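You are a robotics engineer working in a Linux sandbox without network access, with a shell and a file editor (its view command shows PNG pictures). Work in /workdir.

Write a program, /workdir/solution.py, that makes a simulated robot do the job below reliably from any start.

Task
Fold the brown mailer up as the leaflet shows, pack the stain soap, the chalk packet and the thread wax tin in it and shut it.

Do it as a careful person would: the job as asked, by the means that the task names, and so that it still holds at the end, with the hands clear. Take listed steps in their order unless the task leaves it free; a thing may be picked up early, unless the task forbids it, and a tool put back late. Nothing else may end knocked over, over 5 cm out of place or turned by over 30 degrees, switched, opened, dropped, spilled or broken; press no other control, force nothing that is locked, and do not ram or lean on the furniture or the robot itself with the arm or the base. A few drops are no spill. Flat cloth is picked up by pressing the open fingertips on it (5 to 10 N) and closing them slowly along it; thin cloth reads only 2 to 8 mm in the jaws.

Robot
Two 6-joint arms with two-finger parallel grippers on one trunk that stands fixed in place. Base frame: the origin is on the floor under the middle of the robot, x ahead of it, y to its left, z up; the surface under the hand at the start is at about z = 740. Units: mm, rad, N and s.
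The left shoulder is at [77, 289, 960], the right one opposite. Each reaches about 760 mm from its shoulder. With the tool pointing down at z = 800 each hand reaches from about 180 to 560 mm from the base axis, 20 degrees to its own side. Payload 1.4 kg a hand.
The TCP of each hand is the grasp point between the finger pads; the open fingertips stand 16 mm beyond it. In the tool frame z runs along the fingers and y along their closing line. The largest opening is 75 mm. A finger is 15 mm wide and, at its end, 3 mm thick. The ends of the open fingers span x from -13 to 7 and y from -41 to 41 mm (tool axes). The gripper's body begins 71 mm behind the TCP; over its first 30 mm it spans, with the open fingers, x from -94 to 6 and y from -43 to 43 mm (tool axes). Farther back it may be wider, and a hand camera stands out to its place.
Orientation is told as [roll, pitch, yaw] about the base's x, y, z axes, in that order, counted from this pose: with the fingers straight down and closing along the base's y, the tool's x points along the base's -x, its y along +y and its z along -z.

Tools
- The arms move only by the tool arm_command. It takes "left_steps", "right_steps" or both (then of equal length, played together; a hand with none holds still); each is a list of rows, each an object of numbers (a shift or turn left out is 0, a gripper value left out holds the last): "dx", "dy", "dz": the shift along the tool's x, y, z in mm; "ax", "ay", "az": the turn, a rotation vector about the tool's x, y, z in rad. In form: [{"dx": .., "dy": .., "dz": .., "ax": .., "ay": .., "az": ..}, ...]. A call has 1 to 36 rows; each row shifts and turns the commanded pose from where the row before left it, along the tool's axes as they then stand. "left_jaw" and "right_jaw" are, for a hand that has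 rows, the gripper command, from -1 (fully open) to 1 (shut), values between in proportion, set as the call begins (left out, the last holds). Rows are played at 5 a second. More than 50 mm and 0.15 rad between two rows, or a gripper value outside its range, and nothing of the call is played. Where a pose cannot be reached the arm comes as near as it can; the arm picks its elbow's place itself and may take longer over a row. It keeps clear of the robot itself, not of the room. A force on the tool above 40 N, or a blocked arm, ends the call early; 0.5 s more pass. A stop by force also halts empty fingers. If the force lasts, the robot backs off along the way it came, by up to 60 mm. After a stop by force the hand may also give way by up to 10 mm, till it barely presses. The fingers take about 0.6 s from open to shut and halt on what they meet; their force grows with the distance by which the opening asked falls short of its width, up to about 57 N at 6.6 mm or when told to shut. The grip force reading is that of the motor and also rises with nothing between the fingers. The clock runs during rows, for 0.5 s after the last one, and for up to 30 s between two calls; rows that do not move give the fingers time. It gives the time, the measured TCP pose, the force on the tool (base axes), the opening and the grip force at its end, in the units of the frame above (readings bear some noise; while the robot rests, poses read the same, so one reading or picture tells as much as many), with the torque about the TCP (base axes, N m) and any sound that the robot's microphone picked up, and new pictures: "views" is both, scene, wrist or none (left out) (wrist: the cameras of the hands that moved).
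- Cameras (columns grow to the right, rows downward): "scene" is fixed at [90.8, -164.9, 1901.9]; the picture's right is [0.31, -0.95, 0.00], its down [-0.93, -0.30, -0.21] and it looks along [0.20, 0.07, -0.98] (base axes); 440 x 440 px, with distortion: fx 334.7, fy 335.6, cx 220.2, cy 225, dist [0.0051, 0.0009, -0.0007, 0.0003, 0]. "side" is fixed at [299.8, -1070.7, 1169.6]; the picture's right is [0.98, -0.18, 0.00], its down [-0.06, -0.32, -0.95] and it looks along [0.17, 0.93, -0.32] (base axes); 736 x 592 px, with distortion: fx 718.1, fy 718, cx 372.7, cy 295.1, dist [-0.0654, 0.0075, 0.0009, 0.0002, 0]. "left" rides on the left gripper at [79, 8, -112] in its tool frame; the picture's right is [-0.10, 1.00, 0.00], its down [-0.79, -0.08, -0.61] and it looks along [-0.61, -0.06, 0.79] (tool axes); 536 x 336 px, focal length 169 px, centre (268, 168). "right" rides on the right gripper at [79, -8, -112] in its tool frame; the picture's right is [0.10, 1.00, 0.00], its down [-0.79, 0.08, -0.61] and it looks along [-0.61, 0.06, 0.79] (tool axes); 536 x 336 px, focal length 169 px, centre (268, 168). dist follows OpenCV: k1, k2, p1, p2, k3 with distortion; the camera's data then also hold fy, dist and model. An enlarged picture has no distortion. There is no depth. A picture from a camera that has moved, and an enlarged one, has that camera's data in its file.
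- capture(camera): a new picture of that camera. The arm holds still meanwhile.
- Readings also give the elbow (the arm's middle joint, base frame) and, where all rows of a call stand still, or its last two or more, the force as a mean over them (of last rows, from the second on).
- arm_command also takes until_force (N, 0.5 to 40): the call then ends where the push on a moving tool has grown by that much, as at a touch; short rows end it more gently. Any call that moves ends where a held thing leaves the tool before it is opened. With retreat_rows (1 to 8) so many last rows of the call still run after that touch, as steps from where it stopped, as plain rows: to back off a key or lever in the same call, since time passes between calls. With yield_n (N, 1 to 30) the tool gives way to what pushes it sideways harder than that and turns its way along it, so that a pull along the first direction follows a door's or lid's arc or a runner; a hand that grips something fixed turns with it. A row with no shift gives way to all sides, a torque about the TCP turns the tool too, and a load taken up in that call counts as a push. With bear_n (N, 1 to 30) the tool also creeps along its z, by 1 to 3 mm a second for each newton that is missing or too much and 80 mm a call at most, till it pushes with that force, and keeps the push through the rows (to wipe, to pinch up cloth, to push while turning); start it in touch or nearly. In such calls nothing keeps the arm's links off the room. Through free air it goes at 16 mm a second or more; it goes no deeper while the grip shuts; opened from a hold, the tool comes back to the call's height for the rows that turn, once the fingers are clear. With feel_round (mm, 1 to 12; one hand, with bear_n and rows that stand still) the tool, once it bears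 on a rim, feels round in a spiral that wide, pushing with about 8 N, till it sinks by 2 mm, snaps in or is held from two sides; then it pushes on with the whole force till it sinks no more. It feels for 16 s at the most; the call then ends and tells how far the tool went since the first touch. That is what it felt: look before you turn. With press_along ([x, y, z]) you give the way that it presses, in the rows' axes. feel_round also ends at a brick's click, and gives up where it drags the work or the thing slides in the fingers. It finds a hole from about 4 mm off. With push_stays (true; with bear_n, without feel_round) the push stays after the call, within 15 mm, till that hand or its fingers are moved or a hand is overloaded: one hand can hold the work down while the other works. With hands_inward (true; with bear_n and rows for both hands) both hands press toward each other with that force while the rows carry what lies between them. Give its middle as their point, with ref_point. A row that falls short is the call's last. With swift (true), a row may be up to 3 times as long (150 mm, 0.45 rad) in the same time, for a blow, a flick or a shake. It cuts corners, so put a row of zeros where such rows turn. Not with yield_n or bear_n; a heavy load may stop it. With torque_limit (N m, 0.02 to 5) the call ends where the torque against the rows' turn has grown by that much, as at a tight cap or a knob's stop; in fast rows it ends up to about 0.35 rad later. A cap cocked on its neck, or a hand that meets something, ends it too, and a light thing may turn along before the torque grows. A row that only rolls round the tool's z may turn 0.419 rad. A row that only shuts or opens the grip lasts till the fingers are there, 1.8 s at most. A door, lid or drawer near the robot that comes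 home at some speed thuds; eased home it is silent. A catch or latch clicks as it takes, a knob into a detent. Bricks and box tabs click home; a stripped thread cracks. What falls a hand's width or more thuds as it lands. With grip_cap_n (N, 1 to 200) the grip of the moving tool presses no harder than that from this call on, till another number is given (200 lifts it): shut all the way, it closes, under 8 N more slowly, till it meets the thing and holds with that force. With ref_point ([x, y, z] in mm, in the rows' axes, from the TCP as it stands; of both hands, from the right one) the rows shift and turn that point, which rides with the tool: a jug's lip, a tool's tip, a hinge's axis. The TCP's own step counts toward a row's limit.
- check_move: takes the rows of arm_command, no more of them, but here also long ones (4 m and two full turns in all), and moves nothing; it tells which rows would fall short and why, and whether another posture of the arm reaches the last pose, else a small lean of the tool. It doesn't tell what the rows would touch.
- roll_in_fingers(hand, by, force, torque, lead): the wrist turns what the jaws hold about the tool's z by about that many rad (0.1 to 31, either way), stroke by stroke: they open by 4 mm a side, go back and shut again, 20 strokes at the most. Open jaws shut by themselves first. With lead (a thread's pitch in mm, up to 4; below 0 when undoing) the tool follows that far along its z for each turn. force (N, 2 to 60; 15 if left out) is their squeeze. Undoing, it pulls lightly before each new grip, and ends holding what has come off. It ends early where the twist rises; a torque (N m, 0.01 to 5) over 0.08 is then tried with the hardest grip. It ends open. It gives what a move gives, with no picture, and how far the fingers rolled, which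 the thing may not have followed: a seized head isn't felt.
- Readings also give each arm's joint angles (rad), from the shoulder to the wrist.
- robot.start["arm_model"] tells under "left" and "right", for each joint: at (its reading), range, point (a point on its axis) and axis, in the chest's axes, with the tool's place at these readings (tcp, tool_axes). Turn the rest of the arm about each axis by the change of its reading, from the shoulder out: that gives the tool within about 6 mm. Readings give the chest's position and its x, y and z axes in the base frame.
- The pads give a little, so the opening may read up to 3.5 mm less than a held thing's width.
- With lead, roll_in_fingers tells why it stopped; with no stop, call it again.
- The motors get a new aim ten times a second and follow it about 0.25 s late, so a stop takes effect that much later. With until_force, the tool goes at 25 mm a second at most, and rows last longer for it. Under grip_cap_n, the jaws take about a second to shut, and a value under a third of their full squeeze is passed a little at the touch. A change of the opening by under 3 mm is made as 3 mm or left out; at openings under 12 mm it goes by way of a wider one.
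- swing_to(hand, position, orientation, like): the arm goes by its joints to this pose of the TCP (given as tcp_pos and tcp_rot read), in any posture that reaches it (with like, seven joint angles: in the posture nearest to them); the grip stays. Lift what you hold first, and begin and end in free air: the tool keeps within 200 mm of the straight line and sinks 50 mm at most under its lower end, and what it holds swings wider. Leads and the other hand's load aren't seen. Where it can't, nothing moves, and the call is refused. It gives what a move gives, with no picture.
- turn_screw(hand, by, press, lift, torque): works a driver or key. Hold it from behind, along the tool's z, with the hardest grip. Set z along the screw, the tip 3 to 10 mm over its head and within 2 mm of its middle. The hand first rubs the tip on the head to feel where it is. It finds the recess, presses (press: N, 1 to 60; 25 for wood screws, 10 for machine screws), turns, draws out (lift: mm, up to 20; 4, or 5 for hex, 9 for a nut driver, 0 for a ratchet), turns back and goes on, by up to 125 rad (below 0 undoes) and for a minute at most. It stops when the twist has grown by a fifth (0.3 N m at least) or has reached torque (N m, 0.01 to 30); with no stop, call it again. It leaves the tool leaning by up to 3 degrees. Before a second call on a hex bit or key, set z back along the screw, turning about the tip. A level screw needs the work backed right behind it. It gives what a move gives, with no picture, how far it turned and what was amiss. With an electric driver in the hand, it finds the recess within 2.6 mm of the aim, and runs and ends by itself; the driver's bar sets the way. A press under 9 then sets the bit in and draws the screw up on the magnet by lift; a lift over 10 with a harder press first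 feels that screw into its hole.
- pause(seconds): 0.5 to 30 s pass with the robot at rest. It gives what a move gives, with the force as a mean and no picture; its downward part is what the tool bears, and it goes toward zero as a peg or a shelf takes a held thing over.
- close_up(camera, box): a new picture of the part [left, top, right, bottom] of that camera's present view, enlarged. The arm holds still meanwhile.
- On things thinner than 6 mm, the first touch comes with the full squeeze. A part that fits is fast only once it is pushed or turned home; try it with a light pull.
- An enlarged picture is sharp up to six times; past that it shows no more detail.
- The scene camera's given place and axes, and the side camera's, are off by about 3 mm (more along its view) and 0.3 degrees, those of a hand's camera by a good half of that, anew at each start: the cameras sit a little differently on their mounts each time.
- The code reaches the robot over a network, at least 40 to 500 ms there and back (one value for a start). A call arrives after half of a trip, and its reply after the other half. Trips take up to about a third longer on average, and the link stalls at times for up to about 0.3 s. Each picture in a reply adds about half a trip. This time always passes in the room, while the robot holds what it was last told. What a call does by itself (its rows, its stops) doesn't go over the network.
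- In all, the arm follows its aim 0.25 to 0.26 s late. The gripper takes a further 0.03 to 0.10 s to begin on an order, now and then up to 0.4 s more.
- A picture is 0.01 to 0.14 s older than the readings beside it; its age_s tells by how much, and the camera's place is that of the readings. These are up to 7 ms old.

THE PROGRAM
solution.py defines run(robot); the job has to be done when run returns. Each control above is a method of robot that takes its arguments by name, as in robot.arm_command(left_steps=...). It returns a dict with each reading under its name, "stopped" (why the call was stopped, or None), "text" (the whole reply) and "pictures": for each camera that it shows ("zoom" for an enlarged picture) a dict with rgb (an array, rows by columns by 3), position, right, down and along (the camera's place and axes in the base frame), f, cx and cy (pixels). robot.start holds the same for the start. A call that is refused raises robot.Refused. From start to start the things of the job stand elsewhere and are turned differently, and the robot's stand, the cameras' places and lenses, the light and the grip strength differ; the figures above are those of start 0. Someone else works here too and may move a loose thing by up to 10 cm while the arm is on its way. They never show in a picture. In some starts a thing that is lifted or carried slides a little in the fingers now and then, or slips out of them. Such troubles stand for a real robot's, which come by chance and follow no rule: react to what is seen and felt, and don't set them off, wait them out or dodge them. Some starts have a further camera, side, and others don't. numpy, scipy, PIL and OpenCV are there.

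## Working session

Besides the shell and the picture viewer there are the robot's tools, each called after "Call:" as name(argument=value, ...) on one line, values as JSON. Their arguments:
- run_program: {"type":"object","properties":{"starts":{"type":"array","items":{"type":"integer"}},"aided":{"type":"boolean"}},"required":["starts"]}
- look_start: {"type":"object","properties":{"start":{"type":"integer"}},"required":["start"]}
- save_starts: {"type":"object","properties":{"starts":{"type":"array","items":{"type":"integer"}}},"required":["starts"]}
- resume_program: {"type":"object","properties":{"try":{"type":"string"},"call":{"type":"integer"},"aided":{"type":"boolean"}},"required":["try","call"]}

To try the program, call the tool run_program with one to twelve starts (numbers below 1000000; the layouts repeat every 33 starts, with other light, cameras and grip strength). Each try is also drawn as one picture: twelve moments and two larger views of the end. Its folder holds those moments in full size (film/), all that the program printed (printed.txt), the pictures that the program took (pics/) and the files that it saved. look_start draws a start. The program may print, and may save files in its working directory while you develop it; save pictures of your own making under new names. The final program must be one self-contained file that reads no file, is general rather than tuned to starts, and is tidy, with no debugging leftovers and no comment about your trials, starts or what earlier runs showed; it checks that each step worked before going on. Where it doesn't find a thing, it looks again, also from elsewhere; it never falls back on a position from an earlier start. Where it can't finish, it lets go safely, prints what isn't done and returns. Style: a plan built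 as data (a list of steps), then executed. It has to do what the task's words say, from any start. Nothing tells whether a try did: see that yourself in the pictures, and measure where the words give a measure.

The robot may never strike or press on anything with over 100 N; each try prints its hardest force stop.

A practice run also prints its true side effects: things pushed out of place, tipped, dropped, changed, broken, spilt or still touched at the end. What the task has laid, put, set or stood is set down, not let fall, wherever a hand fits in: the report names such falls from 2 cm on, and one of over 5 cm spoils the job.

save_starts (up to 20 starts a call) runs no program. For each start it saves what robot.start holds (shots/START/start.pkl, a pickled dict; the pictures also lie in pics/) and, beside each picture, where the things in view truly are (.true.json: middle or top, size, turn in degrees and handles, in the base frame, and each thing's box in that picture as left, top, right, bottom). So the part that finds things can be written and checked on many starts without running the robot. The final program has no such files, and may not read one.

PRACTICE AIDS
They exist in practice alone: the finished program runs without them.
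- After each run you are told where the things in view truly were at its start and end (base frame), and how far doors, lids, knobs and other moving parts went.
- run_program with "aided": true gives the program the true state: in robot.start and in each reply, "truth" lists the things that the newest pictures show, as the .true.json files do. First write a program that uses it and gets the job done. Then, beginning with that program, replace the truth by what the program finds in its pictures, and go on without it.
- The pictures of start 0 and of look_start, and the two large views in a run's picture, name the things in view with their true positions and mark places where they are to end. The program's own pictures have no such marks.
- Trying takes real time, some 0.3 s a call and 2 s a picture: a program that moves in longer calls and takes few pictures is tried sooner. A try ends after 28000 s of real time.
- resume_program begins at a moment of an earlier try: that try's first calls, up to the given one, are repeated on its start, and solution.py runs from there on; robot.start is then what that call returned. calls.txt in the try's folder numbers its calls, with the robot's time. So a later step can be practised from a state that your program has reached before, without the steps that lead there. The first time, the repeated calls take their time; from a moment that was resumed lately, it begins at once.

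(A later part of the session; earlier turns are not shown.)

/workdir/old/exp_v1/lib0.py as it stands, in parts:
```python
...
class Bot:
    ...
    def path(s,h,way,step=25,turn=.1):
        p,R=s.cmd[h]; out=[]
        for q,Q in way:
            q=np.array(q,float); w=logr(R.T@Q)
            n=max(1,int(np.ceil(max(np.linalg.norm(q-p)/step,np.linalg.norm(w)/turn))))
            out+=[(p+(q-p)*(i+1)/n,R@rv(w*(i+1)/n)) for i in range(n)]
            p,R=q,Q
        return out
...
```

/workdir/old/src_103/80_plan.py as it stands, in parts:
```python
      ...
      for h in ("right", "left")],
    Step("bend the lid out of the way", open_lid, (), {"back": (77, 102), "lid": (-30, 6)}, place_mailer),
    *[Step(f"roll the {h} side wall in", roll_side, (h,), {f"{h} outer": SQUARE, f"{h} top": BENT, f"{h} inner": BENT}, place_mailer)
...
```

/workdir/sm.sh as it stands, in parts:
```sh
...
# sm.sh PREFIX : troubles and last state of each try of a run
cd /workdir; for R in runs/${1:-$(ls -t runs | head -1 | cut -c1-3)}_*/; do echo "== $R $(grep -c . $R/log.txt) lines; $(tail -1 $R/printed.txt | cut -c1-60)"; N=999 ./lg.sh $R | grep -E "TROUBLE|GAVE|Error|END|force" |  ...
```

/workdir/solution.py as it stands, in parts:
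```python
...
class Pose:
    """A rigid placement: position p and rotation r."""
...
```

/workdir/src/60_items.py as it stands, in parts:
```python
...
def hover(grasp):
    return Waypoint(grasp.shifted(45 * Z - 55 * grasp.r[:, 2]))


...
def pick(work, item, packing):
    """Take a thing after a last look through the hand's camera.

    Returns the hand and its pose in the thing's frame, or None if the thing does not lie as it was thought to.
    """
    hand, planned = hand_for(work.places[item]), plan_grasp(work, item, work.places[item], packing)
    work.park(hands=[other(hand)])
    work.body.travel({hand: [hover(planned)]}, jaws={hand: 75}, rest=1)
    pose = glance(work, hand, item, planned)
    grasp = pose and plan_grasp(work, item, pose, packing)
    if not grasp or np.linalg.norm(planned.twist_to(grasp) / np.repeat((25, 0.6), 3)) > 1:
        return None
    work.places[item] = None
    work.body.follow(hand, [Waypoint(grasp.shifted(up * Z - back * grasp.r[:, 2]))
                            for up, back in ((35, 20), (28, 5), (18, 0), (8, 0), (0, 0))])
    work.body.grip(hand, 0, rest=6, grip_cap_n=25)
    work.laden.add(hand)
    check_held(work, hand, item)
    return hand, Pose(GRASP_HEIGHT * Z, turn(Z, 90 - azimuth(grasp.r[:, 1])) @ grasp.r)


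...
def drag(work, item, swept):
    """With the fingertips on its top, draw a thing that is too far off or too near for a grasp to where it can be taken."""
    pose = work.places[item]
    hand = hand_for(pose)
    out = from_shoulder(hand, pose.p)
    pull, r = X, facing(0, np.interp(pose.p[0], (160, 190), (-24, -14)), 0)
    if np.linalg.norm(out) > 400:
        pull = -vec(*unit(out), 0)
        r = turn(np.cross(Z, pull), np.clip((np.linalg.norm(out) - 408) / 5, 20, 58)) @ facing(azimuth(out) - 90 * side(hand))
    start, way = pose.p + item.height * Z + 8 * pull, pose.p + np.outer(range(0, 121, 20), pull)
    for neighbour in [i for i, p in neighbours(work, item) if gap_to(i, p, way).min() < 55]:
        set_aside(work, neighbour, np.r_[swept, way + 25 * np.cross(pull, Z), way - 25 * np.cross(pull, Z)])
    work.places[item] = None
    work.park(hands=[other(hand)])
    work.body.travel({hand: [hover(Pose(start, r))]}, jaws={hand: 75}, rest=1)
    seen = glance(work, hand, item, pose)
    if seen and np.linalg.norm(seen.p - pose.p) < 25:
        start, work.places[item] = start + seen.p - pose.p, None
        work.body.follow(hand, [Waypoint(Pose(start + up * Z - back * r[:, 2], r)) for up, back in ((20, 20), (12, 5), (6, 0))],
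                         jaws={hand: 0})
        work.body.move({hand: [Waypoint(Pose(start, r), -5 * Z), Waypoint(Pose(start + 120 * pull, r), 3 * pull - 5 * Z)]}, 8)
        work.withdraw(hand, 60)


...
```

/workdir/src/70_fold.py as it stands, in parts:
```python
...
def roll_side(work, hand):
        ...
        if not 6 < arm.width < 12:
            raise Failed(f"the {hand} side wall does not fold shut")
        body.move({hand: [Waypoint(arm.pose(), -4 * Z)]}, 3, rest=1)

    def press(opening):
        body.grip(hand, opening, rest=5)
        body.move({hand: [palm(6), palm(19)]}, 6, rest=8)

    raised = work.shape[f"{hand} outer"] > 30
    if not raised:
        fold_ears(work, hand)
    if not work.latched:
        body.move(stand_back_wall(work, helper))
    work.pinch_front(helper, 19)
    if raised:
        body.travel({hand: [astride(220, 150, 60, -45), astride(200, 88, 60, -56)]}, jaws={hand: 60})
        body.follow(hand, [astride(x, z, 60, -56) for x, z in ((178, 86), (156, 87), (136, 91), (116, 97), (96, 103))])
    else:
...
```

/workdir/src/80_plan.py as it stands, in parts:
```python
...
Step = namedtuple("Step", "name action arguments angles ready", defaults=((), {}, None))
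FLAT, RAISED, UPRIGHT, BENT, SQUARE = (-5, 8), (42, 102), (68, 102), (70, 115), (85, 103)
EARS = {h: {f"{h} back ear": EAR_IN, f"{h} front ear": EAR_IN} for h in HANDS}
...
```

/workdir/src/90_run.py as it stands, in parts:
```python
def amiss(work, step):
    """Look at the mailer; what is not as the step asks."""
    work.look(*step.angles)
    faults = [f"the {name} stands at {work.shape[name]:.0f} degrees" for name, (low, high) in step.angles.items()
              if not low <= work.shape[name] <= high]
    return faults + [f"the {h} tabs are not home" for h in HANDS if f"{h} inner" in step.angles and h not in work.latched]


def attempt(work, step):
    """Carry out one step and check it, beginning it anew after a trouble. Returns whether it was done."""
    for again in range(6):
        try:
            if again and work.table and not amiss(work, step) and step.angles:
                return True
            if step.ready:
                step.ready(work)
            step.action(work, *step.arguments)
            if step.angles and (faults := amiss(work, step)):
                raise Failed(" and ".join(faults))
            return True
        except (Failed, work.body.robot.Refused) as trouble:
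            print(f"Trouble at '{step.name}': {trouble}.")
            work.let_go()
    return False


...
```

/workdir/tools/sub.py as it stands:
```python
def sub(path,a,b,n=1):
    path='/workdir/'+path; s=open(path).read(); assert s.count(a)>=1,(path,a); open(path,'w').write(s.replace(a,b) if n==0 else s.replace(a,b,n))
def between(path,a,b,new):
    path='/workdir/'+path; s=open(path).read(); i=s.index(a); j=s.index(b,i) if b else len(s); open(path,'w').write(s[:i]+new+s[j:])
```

```bash
cd /workdir && python3 - <<'EOF'
import sys; sys.path.insert(0,'tools')
from sub import *
sub('src/60_items.py','[hover(planned)]}, jaws={hand: 75}, rest=1)','[hover(planned)]}, jaws={hand: 75}, rest=6)')
sub('src/60_items.py','[hover(Pose(start, r))]}, jaws={hand: 75}, rest=1)','[hover(Pose(start, r))]}, jaws={hand: 75}, rest=6)')
sub('src/80_plan.py','(68, 102)','(77, 102)')
sub('src/90_run.py','''    """Carry out one step and check it, beginning it anew after a trouble. Returns whether it was done."""''',
'''    """Carry out one step and check it. Returns whether it was done.

    After a trouble the step is begun anew; after several it is enough that the mailer looks as the step asks.
    """''')
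sub('src/90_run.py','not amiss(work, step) and step.angles:','not amiss(work, step) and step.angles and again > 2:')
sub('src/70_fold.py','''    raised = work.shape[f"{hand} outer"] > 30
''','''    if hand in work.latched:
        return
    raised = work.shape[f"{hand} outer"] > 30
''')
EOF
for s in 66 77 74 79; do grep -B2 -A4 -E "TROUBLE.*(stopped in row [2-9]|stands at 0)" runs/124_start$s/log.txt | grep -v "^   note" | sed -E 's/ felt.*w / w /; s/the force on the tool.*@//; s/the force on the tool.*//; s/<run_path>.Failed: //' | cut -c1-200; done; grep -n "" runs/124_start77/solution.py | sed -n '1660,1700p' | grep -E "curl|catch|face|follow" | cut -c1-150
```

```text
[317] fold_ears_r: front=86(68) Lfe=-6(-2) Rfe=-6 | box 389 4 -89 tilt 0 err 2.5 -3.9 -0.4
[371] fold_ears_r: front=76(68) back=72 Lfe=-6(-2) Rfe=92(0) Rbe=88 | box 388 2 -90 tilt 0 err 2.7 -3.5 0.1
[371] TROUBLE in fold_ears_r : the right front ear stands at 0 degrees @ []
     l tip [-252.9 -110.5  298.3] miss [-1.1 -0.5 -1.7] read [0.3 0.7 4.3] w 74.9
     r tip [ 249.9 -111.6  300.8] miss [ 1.7 -0.3  0.8] read [-0.5 -1.7 -2.4] w 74.9
[373] trouble: front=76(68) back=72 Lfe=-6(-2) Rfe=92(0) Rbe=88 | box 388 2 -90 tilt 0 err 2.7 -3.5 0.1
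[376] fold_ears_r: front=76(68) back=72 Lfe=-6 Rfe=92(1) Rbe=88 | box 388 2 -90 tilt 0 err 2.7 -3.4 0.1
[518] roll_side_r: front=88 back=88 Lfe=93 Rfe=90 Lbe=92 Router=90 Rtop=89 Rinner=91 | box 401 10 -88 tilt 0 err -4.2 -7.3 0.5
[558] TROUBLE in roll_side_l : an arm was stopped in row 6 (left hand):  ['roll_side:1704', 'press:1681', 'move:846', 'drive:816', 'play2:2092', 'play:2073', 'play:794']
     l tip [-99.7  19.7  22.4] miss [0. 0. 0.] read [ 1.   0.7 -4.8] w 10.6
     r tip [ 79.7 -69.  108.8] miss [0. 0. 0.] read [0.1 1.  0.1] w 43.9
[560] trouble: front=86 back=87 Lfe=90(94) Rfe=90 Lbe=90 Louter=90(50) Ltop=69(30) Linner=110(45) Router=90 Rtop=88 Rinner=91 | box 405 9 -88 tilt 0 err -8.2 -6.3 0.5
[572] roll_side_l: front=86(90) back=90 Lfe=89(6) Rfe=90 Lbe=89 Louter=52 Ltop=53(58) Linner=62(56) Rtop=88 lid=0(-4) | box 372 25 -80 tilt 0 err -4.4 -7.5 0.8
[58] clear_table:  | box 464 85 -173 tilt 0 err 6.0 6.9 -0.1
[61] TROUBLE in slide_blank : an arm was stopped in row 9 (right hand):  ['slide_blank:1213', 'slide_stroke:1202', 'move:846', 'drive:816', 'play2:2092', 'play:2073', 'play:794']
     l tip [-54.1 -35.8   3.2] miss [0. 0. 0.] read [-3.5  2.2 -2.6] w 0.0
     r tip [ 44.2 189.6   3.4] miss [0. 0. 0.] read [1.  1.3 0. ] w 0.0
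[63] trouble:  | box 453 87 -162 tilt 0 err 17.0 4.9 -11.1
[69] slide_blank:  | box 453 87 -162 tilt 0 err 6.5 6.2 -0.2
[78] slide_blank:  | box 463 -40 -5 tilt 0 err 2.4 5.2 -0.2
[81] TROUBLE in slide_blank : an arm was stopped in row 6 (right hand):  ['slide_blank:1213', 'slide_stroke:1202', 'move:846', 'drive:816', 'play2:2092', 'play:2073', 'play:794']
     l tip [-18.4 266.3   2.9] miss [0. 0. 0.] read [-5.2  0.9 -2.7] w 0.0
     r tip [-16.2 -27.5   4.3] miss [0. 0. 0.] read [-0.5 -0.4 -0.5] w 0.0
[83] trouble:  | box 455 -42 -10 tilt 0 err 10.4 7.2 4.8
[89] slide_blank:  | box 455 -42 -10 tilt 0 err 2.7 5.6 -0.5
1691:        body.follow(hand, [astride(x, z, 60, -56) for x, z in ((178, 86), (156, 87), (136, 91), (116, 97), (96, 103))])
1693:        curl_flap(work, hand)
1697:        body.follow(hand, [astride(*row)], jaws={hand: row[2]})
```

```bash
cd /workdir; ls; wc -l src/*; cat build.py
```

```text
build.py
dry.py
drys.sh
exp
last.sh
lg.sh
mont.py
old
pics
runs
shots
sm.sh
solution.py
src
start0
tools
v
  110 src/10_base.py
   83 src/20_mailer.py
   21 src/25_items.py
  189 src/30_vision.py
   84 src/32_shape.py
   72 src/35_find.py
  323 src/40_arm.py
  333 src/50_job.py
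  209 src/60_items.py
  435 src/70_fold.py
   26 src/80_plan.py
   38 src/90_run.py
 1923 total
#!/usr/bin/env python3
"""build.py EXPERIMENT [CHECKPOINT.pkl ...]: assemble a development solution.py; build.py final: the program itself"""
import sys,glob,base64,zlib,pickle,os
src=''.join(open(f).read() for f in sorted(glob.glob('src/[1-9]*.py')))
states=[]
for path in sys.argv[2:]:
    if '/' not in path: run,step=path.split(':'); path=f'runs/{run}/ck_{step}.pkl'
    raw=open(path,'rb').read(); n=pickle.loads(raw)[0]
    t=[float(l.split()[1]) for l in open(os.path.dirname(path)+'/calls.txt') if l.split()[0]==str(n)][0]
    states.append((t,base64.b64encode(zlib.compress(raw)).decode()))
    print('try',path.split('/')[-2],'call',n,'time',t)
out=src if sys.argv[1]=='final' else src+open('exp/dev.py').read()+f'\nSTATES={states!r}\nSOURCE={src!r}\n'+open(f'exp/{sys.argv[1]}.py').read()
compile(out,'solution.py','exec'); open('solution.py','w').write(out)
```

```bash
cd /workdir; cat src/10_base.py src/20_mailer.py src/25_items.py src/30_vision.py
```

```text
"""Folds a roll-end mailer from its flat blank, packs three things in it and shuts it.

Units are mm, N and degrees; joint angles and rotation vectors are in rad.
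"""
import re
from collections import namedtuple
from itertools import product

import cv2
import numpy as np
from scipy.optimize import least_squares

TABLE = 740.0
HANDS = ("left", "right")
CAMERAS = ("scene", *HANDS)
X, Y, Z = np.eye(3)


class Failed(Exception):
    """A step could not be done."""


# ---------------------------------------------------------------- geometry

def vec(*v):
    return np.array(v, float)


def unit(v):
    return np.asarray(v, float) / np.linalg.norm(v)


def rot(v):
    """Rotation matrix of a rotation vector."""
    return cv2.Rodrigues(np.asarray(v, float))[0]


def rotvec(m):
    v = vec(m[2, 1] - m[1, 2], m[0, 2] - m[2, 0], m[1, 0] - m[0, 1]) / 2
    s, c = np.linalg.norm(v), (np.trace(m) - 1) / 2
    if c < -0.99:
        return cv2.Rodrigues(m)[0].ravel()
    return v if s < 1e-9 else v / s * np.arctan2(s, c)


def turn(axis, degrees):
    return rot(np.asarray(axis, float) * np.radians(degrees))


def roll_pitch_yaw(m):
    return [np.arctan2(m[2, 1], m[2, 2]), -np.arcsin(m[2, 0]), np.arctan2(m[1, 0], m[0, 0])]


def wrap(degrees):
    return (degrees + 180) % 360 - 180


class Pose:
    """A rigid placement: position p and rotation r."""

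    def __init__(self, p=(0, 0, 0), r=np.eye(3)):
        self.p, self.r = np.array(p, float), np.array(r, float)

    def __mul__(self, other):
        return Pose(self.p + self.r @ other.p, self.r @ other.r)

    def __call__(self, points):
        return np.asarray(points, float) @ self.r.T + self.p

    def inverse(self):
        return Pose(-self.r.T @ self.p, self.r.T)

    def shifted(self, by):
        return Pose(self.p + by, self.r)

    def nudged(self, twist):
        return Pose(self.p + twist[:3], rot(twist[3:]) @ self.r)

    def twist_to(self, other):
        return np.r_[other.p - self.p, rotvec(other.r @ self.r.T)]

    @property
    def yaw(self):
        return azimuth(self.r[:, 0])


def hinge(point, axis, degrees):
    r = turn(axis, degrees)
    return Pose(point - r @ point, r)


def on_table(x, y, yaw):
    return Pose((x, y, TABLE), turn(Z, yaw))


def close_to(a, b, distance, degrees):
    return np.linalg.norm(a.p - b.p) < distance and abs(wrap(a.yaw - b.yaw)) < degrees


def azimuth(v):
    return np.degrees(np.arctan2(v[1], v[0]))


def spaced(first, last, step):
    """Evenly spaced values from first to last, at most a step apart."""
    return np.linspace(first, last, max(1, int(np.ceil(abs(last - first) / step))) + 1)


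def cuboid(low, high):
    return np.array(list(product(*zip(low, high))), float)


# ---------------------------------------------------------------- the mailer
# Its frame lies on the table under the middle of the floor panel: x runs to
# the right side wall, y to the back wall. Outlines are those of the flat blank.

CARD = 3.0


def _mirrored(outline):
    return [(-x, y) for x, y in outline[::-1]]


def _panels():
    """name -> (parent, point on the crease, axis of folding up, outline)"""
    front = [(0, -119.6), (5.5, -121), (9.7, -125.3), (11, -130.5), (100.2, -130.5), (100.2, -61.5)]
    tuck = [(87.4, 250), (87.4, 291.5), (85.8, 299.6), (80.6, 307), (73.8, 311.4), (65.7, 313)]
    ear = [(100.2, 64.9), (153.5, 64.9), (157.4, 68.7), (157.4, 112.7), (132, 126.5), (100.2, 128.3)]
    panels = {
        "floor": (None, (0, 61.5), -X, [(103.3, -61.5), (103.3, 61.5), (-103.3, 61.5), (-103.3, -61.5)]),
        "front": ("floor", (0, -61.5), -X, front + _mirrored(front[1:])),
        "back": ("floor", (0, 61.5), X, [(100.2, 61.5), (100.2, 130.6), (-100.2, 130.6), (-100.2, 61.5)]),
        "lid": ("back", (0, 130.6), X, [(92.6, 130.6), (92.6, 250), (-92.6, 250), (-92.6, 130.6)]),
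        "tuck": ("lid", (0, 250), X, tuck + _mirrored(tuck)),
    }
    sided = {
        "front ear": ("front", 100, [(x, -y) for x, y in ear[::-1]]),
        "back ear": ("back", 100, ear),
        "wing": ("lid", 92.3, [(92.6, 133.7), (101, 134.8), (111, 138.3), (121, 145), (133, 157),
                               (143, 169.4), (151.9, 183.8), (151.9, 222.4), (92.6, 243.8)]),
        "outer": ("floor", 103.3, [(103.3, -62.8), (172.4, -62.8), (172.4, 62.8), (103.3, 62.8)]),
        "top": ("{} outer", 172.4, [(172.4, -59), (179.2, -58.8), (179.2, 58.8), (172.4, 59)]),
        "inner": ("{} top", 179.2, [(179.2, -58.8), (246, -55.7), (246, -44.3), (249, -42), (249, -22.5),
                                    (246, -20.2), (246, 20.2), (249, 22.5), (249, 42), (246, 44.3),
                                    (246, 55.7), (179.2, 58.8)]),
    }
    for side, sign in (("left", -1), ("right", 1)):
        for name, (parent, x, outline) in sided.items():
            panels[f"{side} {name}"] = (parent.format(side), (sign * x, 0), -sign * Y,
                                        outline if sign > 0 else _mirrored(outline))
    return panels


PANELS = _panels()


def panel_poses(base, angles):
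    """Where each panel's part of the flat blank lies with the creases at these angles. The floor's angle tips it up."""
    poses = {}
    for name, (parent, point, axis, _) in PANELS.items():
        poses[name] = poses.get(parent, base) * hinge(vec(*point, CARD / 2), axis, angles.get(name, 0))
    return poses


def rim_samples(outline, spacing):
    """Points along a counter-clockwise outline, with their outward normals."""
    points, normals = [], []
    for a, b in zip(outline, outline[1:] + outline[:1]):
        a, b = vec(*a, 0), vec(*b, 0)
        length = np.linalg.norm(b - a)
        if length > 6:
            n = max(1, int(length / spacing))
            along = (b - a) / length
            points += [a + along * (1.5 + (length - 3) * (i + 0.5) / n) for i in range(n)]
            normals += [np.cross(along, Z)] * n
    return np.array(points).reshape(-1, 3), np.array(normals).reshape(-1, 3)


def _blank_rim():
    polygons = [np.array(p[3], np.float32) for p in PANELS.values()]
    samples = [rim_samples(p[3], 4) for p in PANELS.values()]
    points, normals = (np.concatenate(s) for s in zip(*samples))
    free = [all(cv2.pointPolygonTest(g, tuple(p[:2]), False) < 0 for g in polygons)
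            for p in points + 5 * normals]
    return points[free] + CARD * Z, normals[free]


BLANK_RIM = _blank_rim()


def apart(a, b):
    """How far the blank's rim shifts at most between two poses."""
    return np.abs(a(BLANK_RIM[0]) - b(BLANK_RIM[0])).max()


# ---------------------------------------------------------------- the things to pack
# A thing's frame lies under its middle with x along its length. Colours are ranges of the log ratios of red and
# of blue to green. It is set down at `spot` in the mailer's frame, by a hand that leans and rolls clear of the walls.

Item = namedtuple("Item", "name length width height red blue spot lean roll")

SOAP = Item("stain soap", 72, 46, 18, (-0.34, 0.0), (-1.0, -0.33), (-55, 4), 30, 18)
CHALK = Item("chalk packet", 56, 50, 17, (-1.5, -0.2), (0.22, 1.5), (3, -16), 21, 0)
TIN = Item("thread wax tin", 52, 52, 17, (0.55, 2.5), (-0.5, 0.3), (57, 24), 38, -20)
ITEMS = (SOAP, CHALK, TIN)


def gap_to(item, pose, points):
    """How far points lie outside a thing's footprint."""
    d = np.abs(pose.inverse()(points)[..., :2])
    if item.length == item.width:
        return np.linalg.norm(d, axis=-1) - item.width / 2
    d = d - vec(item.length, item.width) / 2
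    return np.linalg.norm(np.maximum(d, 0), axis=-1) + np.minimum(d.max(-1), 0)


# ---------------------------------------------------------------- pictures

class View:
    """A picture with its camera."""

    def __init__(self, picture, pose=None):
        self.rgb = picture["rgb"]
        self.focal = vec(picture["f"], picture.get("fy", picture["f"]))
        self.centre = vec(picture["cx"], picture["cy"]) - 0.5
        self.dist = picture.get("dist")
        u, _, v = np.linalg.svd(np.array([picture[k] for k in ("right", "down", "along")], float).T)
        self.pose = pose or Pose(picture["position"], u @ v)
        self.smooth = cv2.GaussianBlur(self.rgb.astype(np.float32), (0, 0), 0.7)

    def project(self, points, pose=None):
        d = (pose or self.pose).inverse()(points)
        xy = d[..., :2] / np.maximum(d[..., 2:], 1)
        if self.dist is not None:
            k1, k2, p1, p2, k3 = self.dist
            x, y = xy[..., 0], xy[..., 1]
            r2 = np.minimum(x * x + y * y, 2)
            k = 1 + k1 * r2 + k2 * r2 ** 2 + k3 * r2 ** 3
            xy = np.stack([x * k + 2 * p1 * x * y + p2 * (r2 + 2 * x * x),
                           y * k + p1 * (r2 + 2 * y * y) + 2 * p2 * x * y], -1)
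        return xy * self.focal + self.centre

    def inside(self, uv, margin=4):
        h, w = self.rgb.shape[:2]
        return ((uv > margin) & (uv < vec(w, h) - 1 - margin)).all(-1)

    def sample(self, uv, image=None):
        uv = uv.astype(np.float32)
        return cv2.remap(self.smooth if image is None else image, uv[..., 0], uv[..., 1], cv2.INTER_LINEAR)


def chroma(rgb):
    """Log ratios of red and of blue to green."""
    logs = np.log(rgb + 4.0)
    return logs[..., 0] - logs[..., 1], logs[..., 2] - logs[..., 1]


def is_card(rgb):
    red, blue = chroma(rgb)
    glare = np.clip((rgb[..., 1] - 200) / 400, 0, 0.11)
    return (red > -0.03) & (red < 0.36) & (blue < glare - 0.12) & (blue > -0.6) & (rgb[..., 1] > 28)


def is_cloth(rgb):
    red, blue = chroma(rgb)
    return (red < -0.25) & (blue < -0.1) & (red < blue)


class TableMap:
    """A picture laid out on a level plane; rows run along x and columns along y."""

    def __init__(self, view, height, cell, low=(60, -760), high=(1000, 760)):
        self.cell, self.low = cell, vec(*low)
        xs, ys = np.meshgrid(*(np.arange(a, b, cell) for a, b in zip(low, high)), indexing="ij")
        self.points = np.stack([xs, ys, np.full_like(xs, height)], -1).astype(float)
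        uv = view.project(self.points)
        self.rgb, self.seen = view.sample(uv), view.inside(uv, 1)

    def cells(self, points):
        """(column, row) of points."""
        return ((np.asarray(points)[..., :2] - self.low) / self.cell)[..., ::-1]


def corners(name, pose, height):
    return pose([(x, y, height) for x, y in PANELS[name][3]])


def search_mailer(view, near, angles, turning, reach):
    """The mailer's rough pose, within so many degrees and mm of another, and by what share card outweighs cloth there."""
    plan, eye = TableMap(view, TABLE + CARD, 5.0, near.p[:2] - 375 - reach, near.p[:2] + 376 + reach), view.pose.p
    evidence = (plan.seen * (is_card(plan.rgb) - 1.0 * is_cloth(plan.rgb))).astype(np.float32)
    best = (-np.inf, None, 0)
    for yaw in near.yaw + np.arange(-turning, turning + 1, 4):
        shape = np.zeros((151, 151), np.uint8)
        for name, pose in panel_poses(on_table(*near.p[:2], yaw), angles).items():
            rays = corners(name, pose, CARD) - eye
            shadow = eye + rays * (TABLE + CARD - eye[2]) / rays[:, 2:]
            cv2.fillPoly(shape, [np.round((plan.cells(shadow) - reach / plan.cell) * 16).astype(np.int32)], 1, shift=4)
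        template = 2.0 * shape - cv2.dilate(shape, np.ones((9, 9), np.uint8))
        _, score, _, (col, row) = cv2.minMaxLoc(cv2.matchTemplate(evidence, template.astype(np.float32), cv2.TM_CCORR))
        if score > best[0]:
            share = evidence[row:row + 151, col:col + 151][shape > 0].mean()
            best = (score, on_table(*plan.points[row + 75, col + 75, :2], yaw), share)
    return best[1:]


def image_normals(view, points, normals, tangents):
    uv = view.project(points)
    t = view.project(points + tangents) - uv
    n = np.stack([-t[:, 1], t[:, 0]], 1) / (np.linalg.norm(t, axis=1)[:, None] + 1e-9)
    return uv, n * np.sign(((view.project(points + normals) - uv) * n).sum(1))[:, None]


def peak_offsets(strength, steps):
    """Place and height of each row's peak."""
    i = np.clip(strength.argmax(1), 1, strength.shape[1] - 2)
    a, b, c = (strength[np.arange(len(i)), i + k] for k in (-1, 0, 1))
    return steps[i] + (steps[1] - steps[0]) * np.clip(0.5 * (a - c) / np.minimum(a - 2 * b + c, -1e-3), -1, 1), b


def fit_to_blank(view, blank, reach, spread=(15, 0.1)):
    """Move the view's camera till the flat blank's rim lies on its picture.

    Returns the number of rim points that agree and the information matrix of the camera's pose.
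    """
    points, normals = blank(BLANK_RIM[0]), BLANK_RIM[1] @ blank.r.T
    start, scale = view.pose, np.repeat(spread, 3)
    for span in [r for r in (25, 18, 12, 8, 5, 3, 2, 2) if r <= reach]:
        uv, n = image_normals(view, points, normals, np.cross(normals, Z))
        steps = np.arange(-span - 3, span + 3.01, 0.5)
        profile = view.sample(uv[:, None] + steps[None, :, None] * n[:, None])
        border = is_card(profile[:, :-12]) & is_cloth(profile[:, 12:])
        offset, height = peak_offsets((profile[:, 5:-7, 0] - profile[:, 7:-5, 0]) * border, steps[6:-6])
        ok = (height > 5) & view.inside(uv) & (view.pose.inverse()(points)[:, 2] > 20)
        found = (uv + offset[:, None] * n)[ok]

        def misses(twist):
            pose = view.pose.nudged(twist)
            return np.r_[((view.project(points[ok], pose) - found) * n[ok]).sum(1), start.twist_to(pose) / scale]

        fit = least_squares(misses, np.zeros(6), loss="cauchy", f_scale=max(0.4, span / 5),
                            x_scale=np.repeat((300, 1), 3))
        view.pose = view.pose.nudged(fit.x)
    return int((np.abs(fit.fun[:-6]) < 0.6).sum()), fit.jac.T @ fit.jac


RIMS = {name: rim_samples(panel[3], 5) for name, panel in PANELS.items()}


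def silhouette(view, poses):
    mask = np.zeros(view.rgb.shape[:2], np.uint8)
    for name, pose in poses.items():
        for height in (0, CARD / 2, CARD):
            uv = np.clip(view.project(corners(name, pose, height)), -4000, 4000)
            cv2.fillPoly(mask, [np.round(uv * 16).astype(np.int32)], 1, shift=4)
    return mask


def outline_points(view, poses):
    """The points of the panels' rims that bound the mailer's picture: panel -> (points, picture normals)."""
    mask, found = silhouette(view, poses), {}
    for name, (points, normals) in RIMS.items():
        pose = poses[name]
        uv, n = image_normals(view, pose(points), normals @ pose.r.T, np.cross(normals, Z) @ pose.r.T)
        upper = view.project(pose(points + CARD * Z))
        top = ((upper - uv) * n).sum(1) > 0
        uv = np.where(top[:, None], upper, uv)
        free = view.inside(uv) & ~view.sample(uv[:, None] + vec(2.5, 5)[:, None] * n[:, None], mask).any(1)
        if free.any():
            found[name] = ((points + top[:, None] * CARD * Z)[free], n[free])
    return found


def border_offsets(view, uv, n, span):
    """How far along the normals card meets cloth, and where it does so at all."""
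    steps = np.arange(-span - 3, span + 3.01, 0.5)
    profile = view.sample(uv[:, None] + steps[None, :, None] * n[:, None])
    border = is_card(profile[:, :-12]) & is_cloth(profile[:, 12:])
    offset, height = peak_offsets((profile[:, 5:-7, 0] - profile[:, 7:-5, 0]) * border, steps[6:-6])
    return offset, (height > 5) & view.inside(uv)


def fit_mailer(view, box, angles, loose):
    """The pose near the given one at which the mailer's outline lies on the picture, its loose creases giving way."""
    def state(x):
        return on_table(*x[:3]), {**angles, **dict(zip(loose, x[3:]))}

    x = first = np.r_[box.p[:2], box.yaw, [angles.get(name, 0) for name in loose]]
    for span in (18, 12, 8, 5, 3, 2):
        rim = outline_points(view, panel_poses(*state(x)))
        n = np.concatenate([normals for _, normals in rim.values()])

        def places(x):
            poses = panel_poses(*state(x))
            return view.project(np.concatenate([poses[name](points) for name, (points, _) in rim.items()]))

        uv = places(x)
        offset, ok = border_offsets(view, uv, n, span)
        found = uv + offset[:, None] * n
        fit = least_squares(lambda x: np.r_[((places(x) - found) * n).sum(1)[ok], (x - first) / 20], x,
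                            loss="cauchy", f_scale=max(0.5, span / 5), max_nfev=8)
        x = fit.x
    return state(x)[0]
```

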